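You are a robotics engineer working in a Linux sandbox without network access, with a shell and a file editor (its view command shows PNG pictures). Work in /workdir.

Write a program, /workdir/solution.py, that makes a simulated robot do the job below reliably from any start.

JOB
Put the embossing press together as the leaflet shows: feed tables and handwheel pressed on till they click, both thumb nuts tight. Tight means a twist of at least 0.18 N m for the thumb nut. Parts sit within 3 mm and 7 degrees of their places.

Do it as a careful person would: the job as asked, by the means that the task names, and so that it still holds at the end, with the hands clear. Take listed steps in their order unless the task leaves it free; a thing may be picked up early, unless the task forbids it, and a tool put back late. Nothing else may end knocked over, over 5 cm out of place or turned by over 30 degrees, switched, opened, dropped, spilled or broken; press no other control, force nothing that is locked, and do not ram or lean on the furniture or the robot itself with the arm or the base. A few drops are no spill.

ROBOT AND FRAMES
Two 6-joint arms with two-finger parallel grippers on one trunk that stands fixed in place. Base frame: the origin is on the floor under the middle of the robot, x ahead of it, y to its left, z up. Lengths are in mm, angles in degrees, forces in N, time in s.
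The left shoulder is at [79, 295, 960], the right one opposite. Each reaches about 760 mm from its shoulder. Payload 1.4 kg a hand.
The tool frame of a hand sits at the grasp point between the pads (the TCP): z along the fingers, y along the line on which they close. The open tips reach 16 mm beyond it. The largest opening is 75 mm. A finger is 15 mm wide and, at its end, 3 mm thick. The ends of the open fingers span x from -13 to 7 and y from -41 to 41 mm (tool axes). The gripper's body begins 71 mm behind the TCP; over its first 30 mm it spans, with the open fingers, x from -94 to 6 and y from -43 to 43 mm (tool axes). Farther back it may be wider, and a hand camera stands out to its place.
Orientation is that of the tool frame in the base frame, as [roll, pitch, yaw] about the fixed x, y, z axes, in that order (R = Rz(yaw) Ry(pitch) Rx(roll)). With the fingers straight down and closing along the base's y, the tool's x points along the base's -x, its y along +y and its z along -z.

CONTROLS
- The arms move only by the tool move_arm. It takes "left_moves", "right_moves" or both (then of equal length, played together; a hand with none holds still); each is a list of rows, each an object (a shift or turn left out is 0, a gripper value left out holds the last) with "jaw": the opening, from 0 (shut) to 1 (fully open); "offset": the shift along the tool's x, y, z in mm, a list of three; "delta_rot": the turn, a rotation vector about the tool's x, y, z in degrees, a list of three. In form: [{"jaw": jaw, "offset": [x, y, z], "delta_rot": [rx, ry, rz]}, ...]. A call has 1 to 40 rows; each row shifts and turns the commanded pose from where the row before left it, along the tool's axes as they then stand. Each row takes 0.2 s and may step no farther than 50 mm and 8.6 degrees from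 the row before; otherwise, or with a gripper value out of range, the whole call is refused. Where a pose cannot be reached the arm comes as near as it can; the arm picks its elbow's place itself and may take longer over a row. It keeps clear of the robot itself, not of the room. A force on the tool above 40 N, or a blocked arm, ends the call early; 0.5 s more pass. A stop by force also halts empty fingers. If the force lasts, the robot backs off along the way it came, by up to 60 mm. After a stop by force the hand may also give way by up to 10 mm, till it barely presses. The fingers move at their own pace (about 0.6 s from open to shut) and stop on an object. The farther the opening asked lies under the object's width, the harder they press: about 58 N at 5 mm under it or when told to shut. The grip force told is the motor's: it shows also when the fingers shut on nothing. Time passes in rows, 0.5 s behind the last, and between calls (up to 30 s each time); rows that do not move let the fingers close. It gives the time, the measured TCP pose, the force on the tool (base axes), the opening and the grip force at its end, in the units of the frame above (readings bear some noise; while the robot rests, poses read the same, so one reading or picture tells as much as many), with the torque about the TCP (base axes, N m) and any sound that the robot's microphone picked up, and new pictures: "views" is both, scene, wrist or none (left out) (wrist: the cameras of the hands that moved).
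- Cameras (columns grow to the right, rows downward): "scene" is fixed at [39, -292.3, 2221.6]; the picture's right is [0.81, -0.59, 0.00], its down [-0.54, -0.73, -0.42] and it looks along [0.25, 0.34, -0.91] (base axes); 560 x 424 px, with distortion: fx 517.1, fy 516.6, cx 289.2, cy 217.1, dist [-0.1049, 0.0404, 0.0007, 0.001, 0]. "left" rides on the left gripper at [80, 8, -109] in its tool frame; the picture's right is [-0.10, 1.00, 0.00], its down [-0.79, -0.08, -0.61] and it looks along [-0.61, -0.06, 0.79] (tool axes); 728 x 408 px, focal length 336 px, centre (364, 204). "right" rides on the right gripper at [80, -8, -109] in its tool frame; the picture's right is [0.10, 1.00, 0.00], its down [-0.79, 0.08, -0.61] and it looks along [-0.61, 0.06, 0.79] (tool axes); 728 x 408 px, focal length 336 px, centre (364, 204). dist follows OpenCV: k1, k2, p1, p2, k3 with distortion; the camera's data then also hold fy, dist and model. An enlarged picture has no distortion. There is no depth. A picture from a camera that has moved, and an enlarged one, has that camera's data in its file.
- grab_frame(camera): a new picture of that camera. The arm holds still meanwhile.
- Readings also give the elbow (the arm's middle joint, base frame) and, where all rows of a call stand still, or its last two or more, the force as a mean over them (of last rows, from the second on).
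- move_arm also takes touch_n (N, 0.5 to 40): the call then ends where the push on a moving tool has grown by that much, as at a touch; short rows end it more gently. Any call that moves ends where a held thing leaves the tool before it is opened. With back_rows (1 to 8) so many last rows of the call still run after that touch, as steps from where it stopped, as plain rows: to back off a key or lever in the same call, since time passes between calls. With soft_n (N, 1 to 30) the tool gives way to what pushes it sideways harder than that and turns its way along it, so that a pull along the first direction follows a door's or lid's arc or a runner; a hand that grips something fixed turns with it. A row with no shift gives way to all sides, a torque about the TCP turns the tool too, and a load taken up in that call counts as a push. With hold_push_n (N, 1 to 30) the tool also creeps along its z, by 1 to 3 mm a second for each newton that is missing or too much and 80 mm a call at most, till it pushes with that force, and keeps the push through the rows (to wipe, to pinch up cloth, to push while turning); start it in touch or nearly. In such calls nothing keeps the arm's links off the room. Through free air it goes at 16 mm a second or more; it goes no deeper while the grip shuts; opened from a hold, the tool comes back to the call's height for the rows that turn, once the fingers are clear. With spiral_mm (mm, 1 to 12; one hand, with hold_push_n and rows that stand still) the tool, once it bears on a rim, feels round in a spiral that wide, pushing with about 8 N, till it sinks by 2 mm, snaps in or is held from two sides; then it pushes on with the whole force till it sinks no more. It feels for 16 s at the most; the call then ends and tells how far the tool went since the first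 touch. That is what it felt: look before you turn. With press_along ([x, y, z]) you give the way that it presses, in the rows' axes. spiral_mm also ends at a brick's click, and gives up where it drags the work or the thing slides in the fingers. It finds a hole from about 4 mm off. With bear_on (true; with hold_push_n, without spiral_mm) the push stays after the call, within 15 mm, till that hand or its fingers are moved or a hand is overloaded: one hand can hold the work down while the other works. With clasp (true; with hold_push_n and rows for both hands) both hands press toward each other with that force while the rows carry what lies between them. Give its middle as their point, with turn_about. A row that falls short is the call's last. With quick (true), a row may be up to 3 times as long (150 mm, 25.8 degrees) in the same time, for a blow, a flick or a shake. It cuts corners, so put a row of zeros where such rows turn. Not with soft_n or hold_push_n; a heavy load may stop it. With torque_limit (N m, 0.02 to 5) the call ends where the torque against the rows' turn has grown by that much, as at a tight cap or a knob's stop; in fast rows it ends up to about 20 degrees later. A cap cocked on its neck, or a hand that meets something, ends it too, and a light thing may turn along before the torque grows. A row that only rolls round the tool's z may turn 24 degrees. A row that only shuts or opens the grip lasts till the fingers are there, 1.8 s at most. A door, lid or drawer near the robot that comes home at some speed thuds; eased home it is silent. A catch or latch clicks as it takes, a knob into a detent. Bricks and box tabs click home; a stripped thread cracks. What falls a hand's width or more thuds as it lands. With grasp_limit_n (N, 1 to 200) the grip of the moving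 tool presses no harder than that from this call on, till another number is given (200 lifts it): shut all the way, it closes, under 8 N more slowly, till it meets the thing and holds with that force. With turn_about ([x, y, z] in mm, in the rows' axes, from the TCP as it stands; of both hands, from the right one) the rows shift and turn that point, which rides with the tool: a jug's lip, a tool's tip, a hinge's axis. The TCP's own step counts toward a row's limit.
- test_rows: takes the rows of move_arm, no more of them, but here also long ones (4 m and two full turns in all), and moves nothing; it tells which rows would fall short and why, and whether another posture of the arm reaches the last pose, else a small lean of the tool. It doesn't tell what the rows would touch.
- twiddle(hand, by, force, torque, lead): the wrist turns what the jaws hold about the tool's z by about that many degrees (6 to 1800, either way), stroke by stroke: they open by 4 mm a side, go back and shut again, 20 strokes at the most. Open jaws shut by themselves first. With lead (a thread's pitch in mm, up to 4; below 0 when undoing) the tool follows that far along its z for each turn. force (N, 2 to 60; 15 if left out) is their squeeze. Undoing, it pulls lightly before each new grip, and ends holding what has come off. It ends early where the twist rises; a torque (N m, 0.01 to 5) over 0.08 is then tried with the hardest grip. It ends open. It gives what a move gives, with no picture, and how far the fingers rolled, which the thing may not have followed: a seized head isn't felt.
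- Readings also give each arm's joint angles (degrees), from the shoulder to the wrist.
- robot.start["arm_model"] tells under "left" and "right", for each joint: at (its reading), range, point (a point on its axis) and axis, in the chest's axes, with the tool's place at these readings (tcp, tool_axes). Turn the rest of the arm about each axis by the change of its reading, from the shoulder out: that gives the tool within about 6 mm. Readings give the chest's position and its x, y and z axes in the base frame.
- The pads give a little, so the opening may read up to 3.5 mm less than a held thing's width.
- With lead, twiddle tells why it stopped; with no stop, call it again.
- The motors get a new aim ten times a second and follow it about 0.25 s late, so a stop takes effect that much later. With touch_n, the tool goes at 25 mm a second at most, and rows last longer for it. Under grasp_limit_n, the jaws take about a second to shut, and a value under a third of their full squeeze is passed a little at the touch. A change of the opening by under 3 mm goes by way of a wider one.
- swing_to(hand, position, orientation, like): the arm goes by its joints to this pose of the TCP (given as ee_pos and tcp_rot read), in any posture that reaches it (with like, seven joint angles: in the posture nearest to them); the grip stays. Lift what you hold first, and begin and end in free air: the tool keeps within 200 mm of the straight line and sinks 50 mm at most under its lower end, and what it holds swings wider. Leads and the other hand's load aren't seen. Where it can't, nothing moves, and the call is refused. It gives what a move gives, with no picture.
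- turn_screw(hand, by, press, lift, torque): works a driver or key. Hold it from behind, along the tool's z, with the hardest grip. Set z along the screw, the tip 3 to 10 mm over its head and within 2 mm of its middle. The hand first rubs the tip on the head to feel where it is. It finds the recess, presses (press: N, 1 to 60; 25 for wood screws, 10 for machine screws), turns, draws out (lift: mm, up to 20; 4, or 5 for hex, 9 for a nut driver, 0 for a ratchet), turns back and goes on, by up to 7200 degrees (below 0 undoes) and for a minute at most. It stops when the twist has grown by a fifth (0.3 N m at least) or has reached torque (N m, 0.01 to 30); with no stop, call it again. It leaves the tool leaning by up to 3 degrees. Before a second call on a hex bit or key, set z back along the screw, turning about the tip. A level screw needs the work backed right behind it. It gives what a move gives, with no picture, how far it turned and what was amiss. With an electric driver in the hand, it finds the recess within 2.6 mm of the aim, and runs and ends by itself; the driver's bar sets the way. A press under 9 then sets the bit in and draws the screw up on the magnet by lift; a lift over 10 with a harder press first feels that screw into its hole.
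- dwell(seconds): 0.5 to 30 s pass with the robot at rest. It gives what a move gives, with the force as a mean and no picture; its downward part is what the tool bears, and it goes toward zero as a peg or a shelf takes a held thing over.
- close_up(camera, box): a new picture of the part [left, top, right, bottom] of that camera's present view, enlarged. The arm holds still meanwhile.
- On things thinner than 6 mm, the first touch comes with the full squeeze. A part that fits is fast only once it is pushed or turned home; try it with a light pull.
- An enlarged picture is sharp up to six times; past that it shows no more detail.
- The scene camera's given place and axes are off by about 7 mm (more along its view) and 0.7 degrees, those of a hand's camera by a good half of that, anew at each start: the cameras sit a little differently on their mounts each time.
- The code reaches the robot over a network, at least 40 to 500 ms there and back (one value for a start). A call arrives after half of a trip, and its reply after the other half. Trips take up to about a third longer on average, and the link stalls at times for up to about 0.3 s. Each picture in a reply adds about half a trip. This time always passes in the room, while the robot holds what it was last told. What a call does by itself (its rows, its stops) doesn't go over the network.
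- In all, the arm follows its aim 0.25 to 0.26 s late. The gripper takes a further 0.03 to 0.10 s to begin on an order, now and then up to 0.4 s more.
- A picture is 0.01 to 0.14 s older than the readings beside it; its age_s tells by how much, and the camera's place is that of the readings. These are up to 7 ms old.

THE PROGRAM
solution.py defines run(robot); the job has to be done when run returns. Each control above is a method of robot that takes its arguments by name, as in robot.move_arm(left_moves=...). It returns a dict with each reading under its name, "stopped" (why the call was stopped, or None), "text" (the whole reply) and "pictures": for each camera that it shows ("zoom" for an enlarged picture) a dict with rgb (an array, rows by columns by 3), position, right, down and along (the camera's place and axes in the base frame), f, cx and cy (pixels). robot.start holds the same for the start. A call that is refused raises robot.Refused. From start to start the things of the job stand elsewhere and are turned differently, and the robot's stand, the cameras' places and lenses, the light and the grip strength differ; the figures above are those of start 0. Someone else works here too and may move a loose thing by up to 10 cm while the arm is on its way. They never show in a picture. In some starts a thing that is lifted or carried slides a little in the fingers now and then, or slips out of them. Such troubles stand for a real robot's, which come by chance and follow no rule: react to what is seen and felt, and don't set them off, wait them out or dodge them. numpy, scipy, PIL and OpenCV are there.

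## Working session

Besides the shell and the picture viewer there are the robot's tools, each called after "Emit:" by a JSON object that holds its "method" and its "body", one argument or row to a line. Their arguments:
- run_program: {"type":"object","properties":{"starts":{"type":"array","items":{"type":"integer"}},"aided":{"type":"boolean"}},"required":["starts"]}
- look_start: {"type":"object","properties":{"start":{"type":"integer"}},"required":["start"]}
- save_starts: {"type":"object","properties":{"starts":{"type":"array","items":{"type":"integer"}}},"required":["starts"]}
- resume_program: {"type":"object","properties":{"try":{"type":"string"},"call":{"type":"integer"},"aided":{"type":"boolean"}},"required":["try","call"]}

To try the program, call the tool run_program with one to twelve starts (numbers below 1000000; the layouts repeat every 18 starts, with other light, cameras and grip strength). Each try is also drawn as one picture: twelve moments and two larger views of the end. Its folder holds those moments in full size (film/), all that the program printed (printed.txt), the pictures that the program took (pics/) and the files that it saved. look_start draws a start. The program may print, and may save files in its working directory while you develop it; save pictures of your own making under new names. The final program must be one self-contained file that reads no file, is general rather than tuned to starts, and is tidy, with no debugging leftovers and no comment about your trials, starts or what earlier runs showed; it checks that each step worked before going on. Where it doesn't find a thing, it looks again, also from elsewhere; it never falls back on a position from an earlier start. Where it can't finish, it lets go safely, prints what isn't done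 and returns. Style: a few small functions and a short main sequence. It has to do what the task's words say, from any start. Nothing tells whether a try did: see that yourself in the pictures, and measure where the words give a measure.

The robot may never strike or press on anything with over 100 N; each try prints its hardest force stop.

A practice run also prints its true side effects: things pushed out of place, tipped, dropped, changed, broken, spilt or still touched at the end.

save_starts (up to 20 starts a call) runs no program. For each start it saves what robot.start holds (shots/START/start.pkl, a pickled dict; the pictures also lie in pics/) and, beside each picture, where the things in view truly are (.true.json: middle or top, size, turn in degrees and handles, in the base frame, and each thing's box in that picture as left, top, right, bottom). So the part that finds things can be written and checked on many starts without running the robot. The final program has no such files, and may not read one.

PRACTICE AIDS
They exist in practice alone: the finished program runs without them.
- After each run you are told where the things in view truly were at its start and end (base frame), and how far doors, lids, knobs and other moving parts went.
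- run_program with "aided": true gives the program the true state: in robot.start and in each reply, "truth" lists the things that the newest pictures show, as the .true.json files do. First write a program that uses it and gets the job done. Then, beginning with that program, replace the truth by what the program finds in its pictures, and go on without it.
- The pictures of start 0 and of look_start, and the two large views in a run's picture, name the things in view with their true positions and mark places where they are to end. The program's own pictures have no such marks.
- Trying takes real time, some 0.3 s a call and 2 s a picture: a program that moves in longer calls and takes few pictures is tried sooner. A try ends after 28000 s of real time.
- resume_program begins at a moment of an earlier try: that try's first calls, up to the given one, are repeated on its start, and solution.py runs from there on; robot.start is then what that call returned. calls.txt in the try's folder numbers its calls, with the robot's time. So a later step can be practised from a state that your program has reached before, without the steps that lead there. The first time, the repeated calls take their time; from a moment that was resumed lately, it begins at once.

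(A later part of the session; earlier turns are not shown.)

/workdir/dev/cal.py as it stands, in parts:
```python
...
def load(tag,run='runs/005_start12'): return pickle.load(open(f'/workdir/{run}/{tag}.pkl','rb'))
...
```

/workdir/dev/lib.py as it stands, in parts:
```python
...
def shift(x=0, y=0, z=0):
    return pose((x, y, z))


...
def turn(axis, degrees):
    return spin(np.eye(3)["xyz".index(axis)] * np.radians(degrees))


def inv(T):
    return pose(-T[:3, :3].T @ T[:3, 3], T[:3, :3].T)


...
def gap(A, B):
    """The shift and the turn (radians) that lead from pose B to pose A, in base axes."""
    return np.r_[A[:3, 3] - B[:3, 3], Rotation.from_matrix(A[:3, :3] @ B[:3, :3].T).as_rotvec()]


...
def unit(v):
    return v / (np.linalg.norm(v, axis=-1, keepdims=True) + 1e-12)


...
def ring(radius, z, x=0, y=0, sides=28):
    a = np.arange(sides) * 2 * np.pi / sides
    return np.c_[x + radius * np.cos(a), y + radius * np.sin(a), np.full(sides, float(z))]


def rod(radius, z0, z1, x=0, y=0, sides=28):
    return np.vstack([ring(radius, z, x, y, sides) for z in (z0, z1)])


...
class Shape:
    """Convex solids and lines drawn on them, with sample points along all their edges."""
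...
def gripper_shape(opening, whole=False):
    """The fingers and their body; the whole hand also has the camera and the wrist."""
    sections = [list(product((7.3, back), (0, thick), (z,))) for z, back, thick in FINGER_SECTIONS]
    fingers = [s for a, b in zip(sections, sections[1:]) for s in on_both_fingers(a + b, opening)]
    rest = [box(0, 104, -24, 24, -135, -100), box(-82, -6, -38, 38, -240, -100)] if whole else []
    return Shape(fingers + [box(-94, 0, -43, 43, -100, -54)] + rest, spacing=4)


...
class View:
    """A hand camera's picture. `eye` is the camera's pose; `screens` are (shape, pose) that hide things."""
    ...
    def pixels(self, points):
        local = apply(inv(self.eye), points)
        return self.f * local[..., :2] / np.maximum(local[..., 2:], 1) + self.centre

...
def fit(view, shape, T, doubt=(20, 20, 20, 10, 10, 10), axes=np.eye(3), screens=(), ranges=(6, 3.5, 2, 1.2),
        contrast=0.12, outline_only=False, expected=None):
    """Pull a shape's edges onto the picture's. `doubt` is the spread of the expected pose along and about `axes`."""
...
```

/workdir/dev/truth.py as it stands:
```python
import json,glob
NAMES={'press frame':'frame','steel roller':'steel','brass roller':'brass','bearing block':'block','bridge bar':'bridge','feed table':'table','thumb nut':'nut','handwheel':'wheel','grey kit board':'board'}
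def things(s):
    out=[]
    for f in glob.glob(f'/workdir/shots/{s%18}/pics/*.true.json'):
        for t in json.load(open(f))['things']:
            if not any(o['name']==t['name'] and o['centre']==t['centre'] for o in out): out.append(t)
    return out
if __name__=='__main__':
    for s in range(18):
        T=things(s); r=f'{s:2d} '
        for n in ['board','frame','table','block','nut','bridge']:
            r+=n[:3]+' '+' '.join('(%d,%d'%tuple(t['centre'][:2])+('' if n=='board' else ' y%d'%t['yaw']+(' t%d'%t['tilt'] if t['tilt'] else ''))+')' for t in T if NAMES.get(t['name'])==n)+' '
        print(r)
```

```bash
cd /workdir && ls runs/013_start12/film; python3 dev/truth.py | cut -c1-330
```

```text
00_0s.png
01_25s.png
02_51s.png
03_67s.png
04_85s.png
05_103s.png
06_129s.png
07_154s.png
08_184s.png
09_230s.png
10_301s.png
11_343s.png
 0 boa (445,100) fra (480,100 y-90) tab (315,322 y96 t10) (375,133 y-96) blo (398,-209 y89) (546,13 y162) nut (402,-53 y-73) (517,-195 y-1 t30) bri (520,-95 y-90) 
 1 boa (395,50) fra (501,65 y87 t2) tab (290,262 y4) (313,132 y111) blo (306,199 y133) (398,-296 y-171) nut (255,-175 y-112) (325,67 y-22) bri (470,-145 y-90) 
 2 boa  fra (590,-46 y-112) tab (469,210 y-162) (419,-148 y101 t9) blo (456,-292 y-98) (465,-356 y-97 t90) nut (598,-177 y55) (415,53 y-160) bri (589,-368 y157) 
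 3 boa  fra (573,-43 y3 t2) tab (408,102 y43) (395,-69 y174) blo (405,-380 y170) (552,-349 y-113 t30) nut (369,-318 y-130) (601,-150 y162) bri (570,-245 y-90) 
 4 boa (395,-50) fra (445,-24 y-177) tab (295,158 y92) (273,-75 y-51 t8) blo (262,-205 y-72) (306,-392 y157) nut (401,-414 y-96) (266,-269 y-98) bri (470,-245 y-90) 
 5 boa (395,50) fra (407,69 y80) tab (298,307 y-39) (275,156 y-163 t9) blo (269,-161 y-74) (412,-37 y-171) nut (262,-37 y-3) (350,-86 y19) bri (470,-145 y-90) 
 6 boa (395,50) fra (465,30 y51) tab (295,212 y-74) (275,-80 y-92 t13) blo (325,103 y132) (255,-1 y-173) nut (392,-304 y84) (324,-190 y113) bri (470,-145 y-90) 
 7 boa (445,100) fra (562,147 y-95 t3) tab (324,123 y34 t8) (345,246 y-129) blo (392,102 y63) (541,-194 y14 t17) nut (326,-163 y162 t8) (451,176 y86) bri (520,-95 y-90) 
 8 boa (395,50) fra (449,24 y-18) tab (294,320 y3) (274,75 y26 t8) blo (259,-26 y88) (272,-148 y67 t30) nut (345,-104 y109) (317,-234 y58) bri (435,-291 y-161) 
 9 boa (445,-100) fra (530,-112 y-177 t2) tab (377,135 y-93) (417,-148 y-119) blo (320,-345 y62) (383,-221 y89) nut (340,-238 y74) (329,-87 y-119 t40) bri (520,-295 y-90) 
10 boa (445,100) fra (514,89 y47) tab (357,343 y-57) (318,224 y-99 t9) blo (307,150 y62) (311,56 y165) nut (389,-192 y68 t36) (490,-241 y-78) bri (520,-95 y-90) 
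11 boa (445,50) fra (389,58 y-90) tab (377,285 y-93) (324,186 y43 t8) blo (542,135 y3) (343,-177 y61) nut (387,-103 y-32) (519,61 y18) bri (402,-321 y146) 
12 boa (345,0) fra (380,0 y-90) tab (222,217 y-177 t9) (262,38 y121) blo (224,-40 y-100 t13) (398,-98 y-174) nut (286,-198 y142) (226,-174 y59 t31) bri (420,-195 y-90) 
13 boa (445,0) fra (519,-1 y-69) tab (374,-81 y-100) (385,110 y-51) blo (306,51 y-28) (359,-22 y107) nut (417,-188 y12) (328,-247 y43 t32) bri (520,-195 y-90) 
14 boa (345,-50) fra (437,-38 y166 t2) tab (277,185 y-93) (238,-6 y94) blo (463,-160 y-8 t36) (286,-11 y13) nut (448,-319 y-51) (238,-124 y-107) bri (237,-335 y100) 
15 boa (445,-100) fra (528,-113 y175 t2) tab (327,113 y-175 t10) (353,-60 y141) blo (399,-396 y65 t40) (358,-158 y-71) nut (328,-280 y-138 t32) (373,-339 y-96) bri (520,-295 y-90) 
16 boa (545,50) fra (505,60 y-52) tab (418,291 y83 t9) (413,206 y-89) blo (454,-179 y173) (619,-38 y6) nut (510,-84 y-32) (564,-327 y-149) bri (620,-145 y-90) 
17 boa (395,-50) fra (430,-50 y-90) tab (311,170 y147) (303,19 y141) blo (494,-351 y-179 t30) (488,43 y-104) nut (276,-210 y-131 t7) (305,-369 y-156) bri (419,-414 y92) 
```

View /workdir/runs/013_start66/film.png

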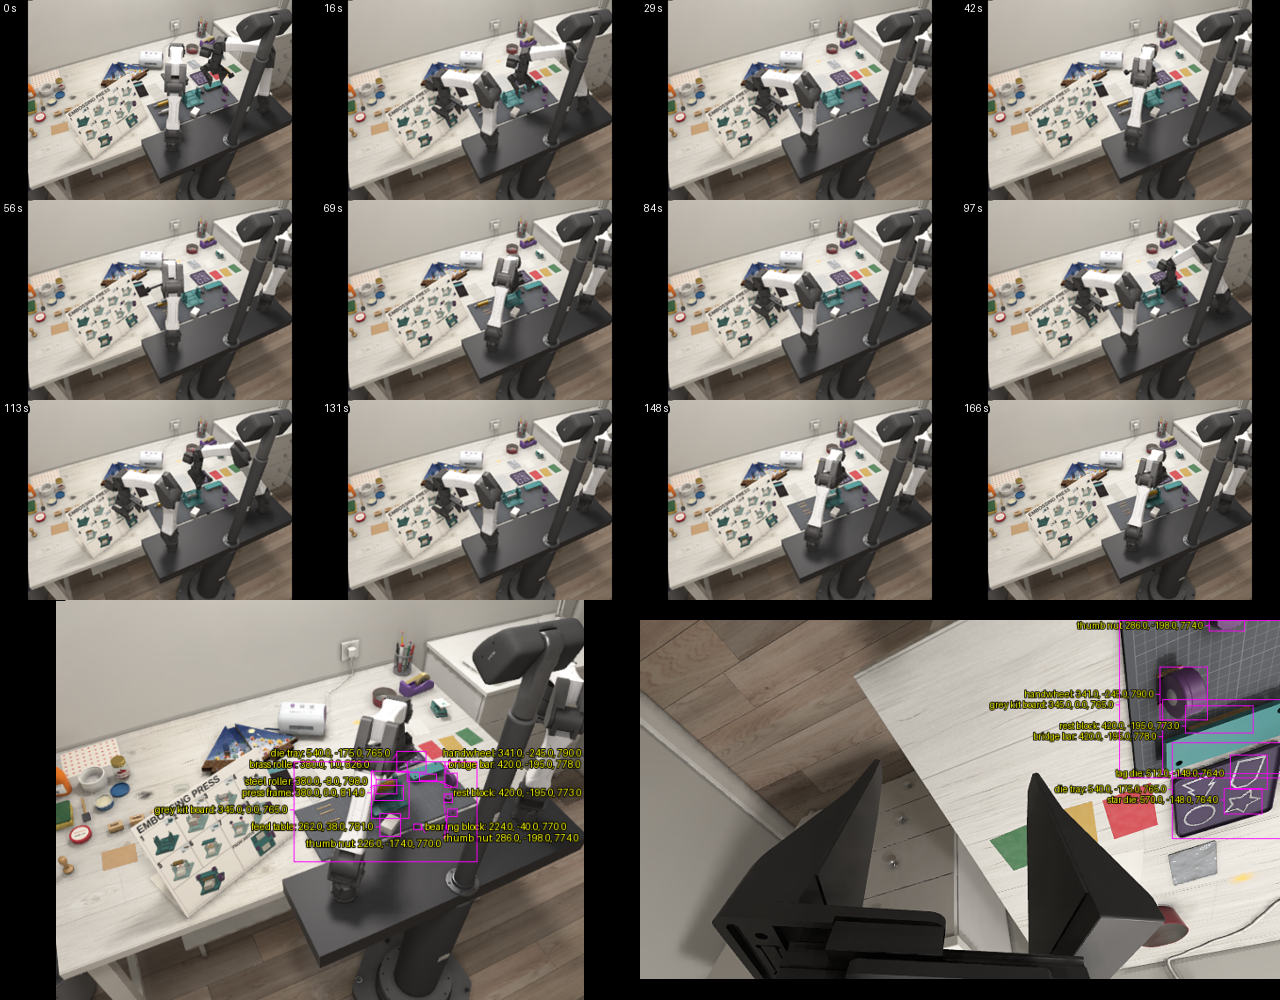

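```bash
cd /workdir && python3 - <<'E'
import json,glob,numpy as np
from collections import defaultdict
D=defaultdict(list)
for s in range(18):
    th={}
    for f in glob.glob(f'shots/{s}/pics/*.true.json'):
        for t in json.load(open(f))['things']: th[(t['name'],tuple(t['centre']))]=t
    b=[t for t in th.values() if 'board' in t['name'] and 'kit' in t['name']]
    if b: b=np.array(b[0]['centre'])
    else:
        w=[t for t in th.values() if t['name']=='handwheel'][0]; b=np.array(w['centre'])+[4,245,0]
    for t in th.values():
        D[t['name']].append((s,int(t['centre'][0]-b[0]),int(t['centre'][1]-b[1]),t['size'],t['yaw'],t['tilt'],t['foot_top_z']))
for n,v in D.items():
    if n in('press frame','steel roller','brass roller','bearing block','bridge bar','feed table','thumb nut','handwheel'): continue
    print(n,len(v),v[0][3],v[0][4:],'x',min(x[1] for x in v),max(x[1] for x in v),'y',min(x[2] for x in v),max(x[2] for x in v))
import pickle
for s in range(18):
    d=pickle.load(open(f'shots/{s}/start.pkl','rb')); print(s,np.round(d['left_ee_pos']),np.round(d['left_tcp_rot']),np.round(d['right_ee_pos']),np.round(d['right_tcp_rot']))
E
```

```text
grey kit board 16 [570.0, 220.0, 11.0] (-90.0, 0, [760.0, 771.0]) x 0 0 y 0 0
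cutting plate 8 [76.0, 152.0, 3.0] (-85.0, 0, [760.0, 763.0]) x 200 200 y 181 181
card blank 8 [66.0, 92.0, 0.0] (-83.0, 0, [760.0, 760.0]) x 175 185 y -470 -380
rest block 14 [64.0, 36.0, 14.0] (-90.0, 0, [766.0, 780.0]) x 75 75 y -195 -195
tree die 11 [48.0, 47.0, 1.0] (-84.0, 0, [764.0, 765.0]) x 172 172 y -203 -203
tag die 11 [33.0, 49.0, 1.0] (-98.0, 0, [764.0, 765.0]) x 167 167 y -149 -149
die tray 4 [125.0, 125.0, 10.0] (-87.0, 0, [760.0, 770.0]) x 195 195 y -175 -175
press leaflet 5 [420.0, 193.0, 265.0] (-68.0, 0, [760.0, 1025.0]) x 35 35 y 540 540
0 [327. 220. 993.] [-180.    0.  180.] [ 296. -407.  991.] [-180.   -0.  180.]
1 [302. 143. 994.] [-180.    0.  180.] [ 308. -129.  994.] [ 179.    0. -180.]
2 [285. 432. 992.] [ 180.    0. -180.] [ 236. -487. 1020.] [-179.    0.  180.]
3 [285. 428. 992.] [ 179.   -0. -180.] [ 235. -492. 1025.] [-179.   -0.  180.]
4 [288. 420. 992.] [ 180.   -0. -180.] [ 330. -216.  994.] [180.   0. 180.]
5 [317. 275. 994.] [180.   0. 180.] [ 294. -414. 1012.] [-179.   -0.  180.]
6 [ 289.  169. 1021.] [180.   0. 180.] [263. -77. 994.] [ 180.    0. -180.]
7 [318. 233. 994.] [-179.    0.  180.] [ 289. -422.  993.] [-179.   -0.  180.]
8 [332. 212. 995.] [-179.    0.  180.] [ 310. -121.  995.] [ 179.    0. -180.]
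9 [295. 416. 991.] [ 179.    0. -180.] [ 315. -236. 1020.] [ 180.    0. -180.]
10 [293. 259. 993.] [-180.   -1.  180.] [272. -14. 995.] [ 179.   -0. -180.]
11 [294. 159. 994.] [-180.    0.  180.] [266. -60. 995.] [ 179.    0. -180.]
12 [287. 172. 993.] [180.   0. 180.] [262. -82. 993.] [-180.    0. -180.]
13 [ 250.  109. 1026.] [-180.    0.  180.] [ 261. -467.  993.] [-179.    0.  180.]
14 [262.  81. 994.] [180.   0. 180.] [ 305. -138.  995.] [-180.    0. -180.]
15 [264.  70. 995.] [-180.    0.  180.] [ 331. -274. 1015.] [-180.    0.  180.]
16 [310. 246. 993.] [180.   0. 180.] [ 288. -426.  995.] [-180.    0.  180.]
17 [304. 135. 993.] [-179.    0.  180.] [ 294. -158.  993.] [ 180.    0. -180.]
```

```bash
cd /workdir && ls runs/013_start84/o*.pkl | tr '\n' ' '; python3 - <<'E'
import sys,pickle,glob; sys.path.insert(0,'dev')
from lib import *
ims=[]
for f in ['013_start84/o009','013_start120/o009','013_start84/o023','013_start84/o006','013_start84/o024','013_start120/o010']:
    d=pickle.load(open(glob.glob(f'runs/{f}*.pkl')[0],'rb')); v=View(d,d['eye']); T=d['items'][min(1,len(d['items'])-1)]
    u=v.pixels(T[:3,3]).astype(int); r=int(22*v.f/np.linalg.norm(T[:3,3]-v.eye[:3,3]))
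    im=np.pad(d['rgb'],((200,200),(200,200),(0,0)))[u[1]+200-r:u[1]+200+r,u[0]+200-r:u[0]+200+r][::-1,::-1,::-1]
    ims.append(cv2.resize((255*(im/255)**.6).astype(np.uint8),(480,480),interpolation=cv2.INTER_CUBIC)); print(f,v.f,2*r)
cv2.imwrite('dev/a.png',np.vstack([np.hstack(ims[:3]),np.hstack(ims[3:])]))
E
```

```text
runs/013_start84/o001_pick_bridge.pkl runs/013_start84/o002_bridgea.pkl runs/013_start84/o003_hover.pkl runs/013_start84/o004_bridgec.pkl runs/013_start84/o005_check.pkl runs/013_start84/o006_pick_nut.pkl runs/013_start84/o007_n1a.pkl runs/013_start84/o008_hover.pkl runs/013_start84/o009_n1c.pkl runs/013_start84/o010_tw.pkl runs/013_start84/o011_tw.pkl runs/013_start84/o012_tw.pkl runs/013_start84/o013_tw.pkl runs/013_start84/o014_tw.pkl runs/013_start84/o015_tw.pkl runs/013_start84/o016_tw.pkl runs/013_start84/o017_tw.pkl runs/013_start84/o018_tw.pkl runs/013_start84/o019_tw.pkl runs/013_start84/o020_tw.pkl runs/013_start84/o021_tw.pkl runs/013_start84/o022_tw.pkl runs/013_start84/o023_tw.pkl runs/013_start84/o024_check.pkl 013_start84/o009 512.9 166
013_start120/o009 537.0 160
013_start84/o023 554.1 168
013_start84/o006 1053.2 260
013_start84/o024 521.0 130
013_start120/o010 577.7 176
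```

View /workdir/dev/a.png

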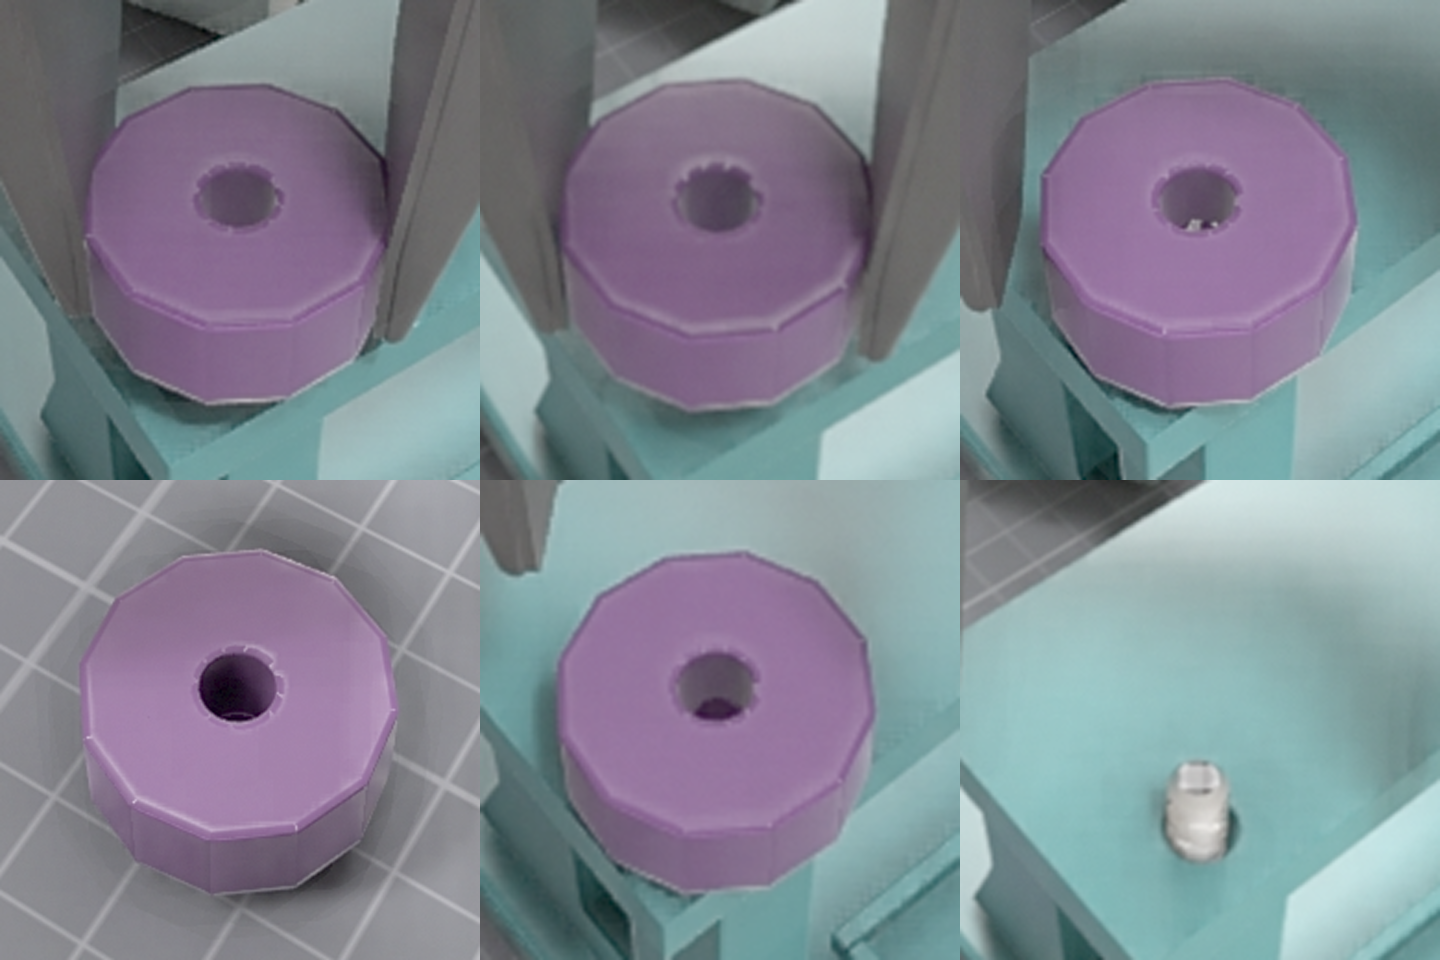

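```bash
cd /workdir && cat > dev/cal7.py <<'E'
import sys,pickle,glob; sys.path.insert(0,'/workdir/dev')
from lib import *
np.set_printoptions(precision=2,suppress=True,linewidth=160)
def nut(R,h,b): return Shape([rod(R,-h,h,sides=12), rod(7,-10,-h)],[(ring(b,h,sides=12),(0,0,1))],spacing=1)
D=[(f,pickle.load(open(f,'rb'))) for f in sorted(glob.glob('runs/013_start84/o0*.pkl'))[6:]+sorted(glob.glob('runs/013_start120/o00[789]*.pkl'))+sorted(glob.glob('runs/012_start*/o*n1*.pkl'))]
for R,h,b in [(14,6,3.35),(13.9,6,3.35),(13.9,5.8,3.5)]:
    sh=nut(R,h,b); print(R,h,b)
    for f,d in D:
        if 'tw' in f and int(f.split('/o')[-1][:3])%4: continue
        v=View(d,d['eye'],[(gripper_shape(48 if 'tw' in f or 'check' in f else 27),d['tool'])] if 'check' not in f else []); F,T=d['items'][:2]
        g=max((fit(v,sh,T@turn('z',a),(5,5,5,1.5,1.5,10),ranges=(4,2.5,1.5,1)) for a in (0,10,20)),key=lambda f:f.score)
        e=gap(inv(F)@g.T,shift(50,13.5,95.2)); print('  ',f[5:],round(g.score,2),e[:3],(inv(F)@g.T)[:2,2]*57.3, 'ray',(F[:3,:3].T@unit(T[:3,3]-v.eye[:3,3])))
E
python3 dev/cal7.py
```

```text
14 6 3.35
   013_start84/o007_n1a.pkl 0.68 [-2.23 -1.04 24.17] [-0.71 -1.17] ray [-0.32 -0.48 -0.82]
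   013_start84/o008_hover.pkl 0.72 [ 1.31  1.21 14.08] [-0.2  -0.44] ray [-0.33 -0.5  -0.8 ]
   013_start84/o009_n1c.pkl 0.74 [0.67 1.21 7.03] [-1.07 -2.13] ray [-0.34 -0.5  -0.8 ]
   013_start84/o012_tw.pkl 0.74 [0.62 0.88 4.67] [-1.33 -0.33] ray [-0.35 -0.43 -0.83]
   013_start84/o016_tw.pkl 0.73 [0.65 1.12 2.63] [-1.41 -0.45] ray [-0.35 -0.45 -0.82]
   013_start84/o020_tw.pkl 0.7 [0.7  1.26 1.03] [-0.99 -0.5 ] ray [-0.34 -0.46 -0.82]
   013_start84/o024_check.pkl 0.82 [ 0.27  0.58 -0.4 ] [-0.76 -0.  ] ray [-0.29 -0.37 -0.88]
   013_start120/o007_n1a.pkl 0.76 [-3.32 -0.47 23.48] [0.32 0.56] ray [-0.32 -0.49 -0.81]
   013_start120/o008_hover.pkl 0.76 [-0.64 -0.39 12.32] [ 0.12 -0.4 ] ray [-0.31 -0.48 -0.82]
   013_start120/o009_n1c.pkl 0.7 [ 0.82 -1.1   8.68] [-0.12  0.06] ray [-0.31 -0.48 -0.82]
   012_start120/o008_n1a.pkl 0.75 [13.15 -1.11 37.12] [-0.61 -1.04] ray [-0.36 -0.43 -0.83]
   012_start120/o009_n1b.pkl 0.73 [13.41 -0.89 37.04] [-0.57 -1.02] ray [-0.36 -0.43 -0.83]
   012_start120/o010_n1c.pkl 0.74 [ 9.37  2.36 29.46] [-0.63 -1.58] ray [-0.36 -0.42 -0.83]
   012_start120/o011_n1s.pkl 0.74 [8.88 3.03 4.89] [ 0.28 -5.84] ray [-0.37 -0.36 -0.86]
   012_start84/o007_n1a.pkl 0.69 [-3.1   0.7  33.13] [-1.09 -1.74] ray [-0.33 -0.48 -0.82]
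   012_start84/o008_n1b.pkl 0.72 [ 1.42  0.71 11.77] [-0.76 -0.66] ray [-0.34 -0.5  -0.8 ]
   012_start84/o009_n1c.pkl 0.73 [0.59 0.99 6.88] [-1.33 -1.97] ray [-0.34 -0.5  -0.79]
13.9 6 3.35
   013_start84/o007_n1a.pkl 0.68 [-2.02 -0.67 24.69] [-0.69 -1.2 ] ray [-0.32 -0.48 -0.82]
   013_start84/o008_hover.pkl 0.72 [ 1.47  1.51 14.45] [ 0.01 -0.59] ray [-0.33 -0.5  -0.8 ]
   013_start84/o009_n1c.pkl 0.74 [0.9  1.56 7.54] [-1.07 -2.04] ray [-0.34 -0.5  -0.8 ]
   013_start84/o012_tw.pkl 0.74 [0.92 1.29 5.38] [-1.27 -0.43] ray [-0.35 -0.43 -0.83]
   013_start84/o016_tw.pkl 0.73 [0.95 1.47 3.3 ] [-1.44 -0.31] ray [-0.35 -0.45 -0.82]
   013_start84/o020_tw.pkl 0.7 [1.03 1.7  1.76] [-0.97 -0.46] ray [-0.34 -0.46 -0.82]
   013_start84/o024_check.pkl 0.82 [0.58 0.99 0.52] [-0.71  0.03] ray [-0.29 -0.37 -0.88]
   013_start120/o007_n1a.pkl 0.75 [-2.91  0.06 24.41] [0.25 0.67] ray [-0.32 -0.49 -0.81]
   013_start120/o008_hover.pkl 0.73 [-0.16  0.18 13.38] [-0.16 -0.23] ray [-0.31 -0.48 -0.82]
   013_start120/o009_n1c.pkl 0.7 [ 1.26 -0.6   9.6 ] [-0.33  0.24] ray [-0.31 -0.48 -0.82]
   012_start120/o008_n1a.pkl 0.74 [13.53 -0.72 37.93] [-0.67 -0.9 ] ray [-0.36 -0.43 -0.83]
   012_start120/o009_n1b.pkl 0.74 [13.73 -0.55 37.72] [-0.59 -0.85] ray [-0.36 -0.43 -0.83]
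   012_start120/o010_n1c.pkl 0.74 [ 9.81  2.78 30.37] [-0.81 -1.38] ray [-0.36 -0.42 -0.83]
   012_start120/o011_n1s.pkl 0.75 [9.28 3.36 5.71] [ 0.17 -5.72] ray [-0.37 -0.36 -0.86]
   012_start84/o007_n1a.pkl 0.69 [-2.95  0.92 33.46] [-1.2  -2.26] ray [-0.33 -0.48 -0.82]
   012_start84/o008_n1b.pkl 0.73 [ 1.67  1.1  12.33] [-0.36 -0.76] ray [-0.34 -0.5  -0.8 ]
   012_start84/o009_n1c.pkl 0.74 [0.83 1.35 7.43] [-1.31 -1.95] ray [-0.34 -0.5  -0.79]
13.9 5.8 3.5
   013_start84/o007_n1a.pkl 0.65 [-2.03 -0.85 24.85] [-1.09 -0.89] ray [-0.32 -0.48 -0.82]
   013_start84/o008_hover.pkl 0.67 [ 1.72  1.98 15.23] [-0.66 -0.26] ray [-0.33 -0.5  -0.8 ]
   013_start84/o009_n1c.pkl 0.69 [0.98 1.66 7.88] [-1.12 -2.13] ray [-0.34 -0.5  -0.8 ]
   013_start84/o012_tw.pkl 0.72 [1.01 1.37 5.69] [-1.53 -0.37] ray [-0.35 -0.43 -0.83]
   013_start84/o016_tw.pkl 0.71 [0.93 1.45 3.46] [-1.42 -0.44] ray [-0.35 -0.45 -0.82]
   013_start84/o020_tw.pkl 0.68 [0.87 1.44 1.64] [-1.   -0.28] ray [-0.34 -0.46 -0.82]
   013_start84/o024_check.pkl 0.81 [0.69 1.12 0.93] [-0.88 -0.16] ray [-0.29 -0.37 -0.88]
   013_start120/o007_n1a.pkl 0.73 [-2.7   0.35 25.02] [0.02 0.4 ] ray [-0.32 -0.49 -0.81]
   013_start120/o008_hover.pkl 0.75 [-0.04  0.42 13.86] [-0.31 -0.47] ray [-0.31 -0.48 -0.82]
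   013_start120/o009_n1c.pkl 0.71 [ 1.42 -0.29 10.18] [-0.46 -0.11] ray [-0.31 -0.48 -0.82]
   012_start120/o008_n1a.pkl 0.75 [13.72 -0.49 38.52] [-0.87 -1.15] ray [-0.36 -0.43 -0.83]
   012_start120/o009_n1b.pkl 0.75 [13.92 -0.33 38.28] [-0.8  -1.08] ray [-0.36 -0.43 -0.83]
   012_start120/o010_n1c.pkl 0.73 [ 9.87  3.01 30.75] [-0.71 -1.95] ray [-0.36 -0.42 -0.83]
   012_start120/o011_n1s.pkl 0.74 [9.49 3.58 6.33] [ 0.   -6.03] ray [-0.37 -0.36 -0.86]
   012_start84/o007_n1a.pkl 0.65 [-3.18  0.56 33.38] [-0.46 -1.92] ray [-0.33 -0.48 -0.82]
   012_start84/o008_n1b.pkl 0.69 [ 1.86  1.47 12.92] [-0.53 -0.98] ray [-0.34 -0.5  -0.8 ]
   012_start84/o009_n1c.pkl 0.7 [1.07 1.72 8.08] [-1.8 -1.6] ray [-0.34 -0.5  -0.79]
```

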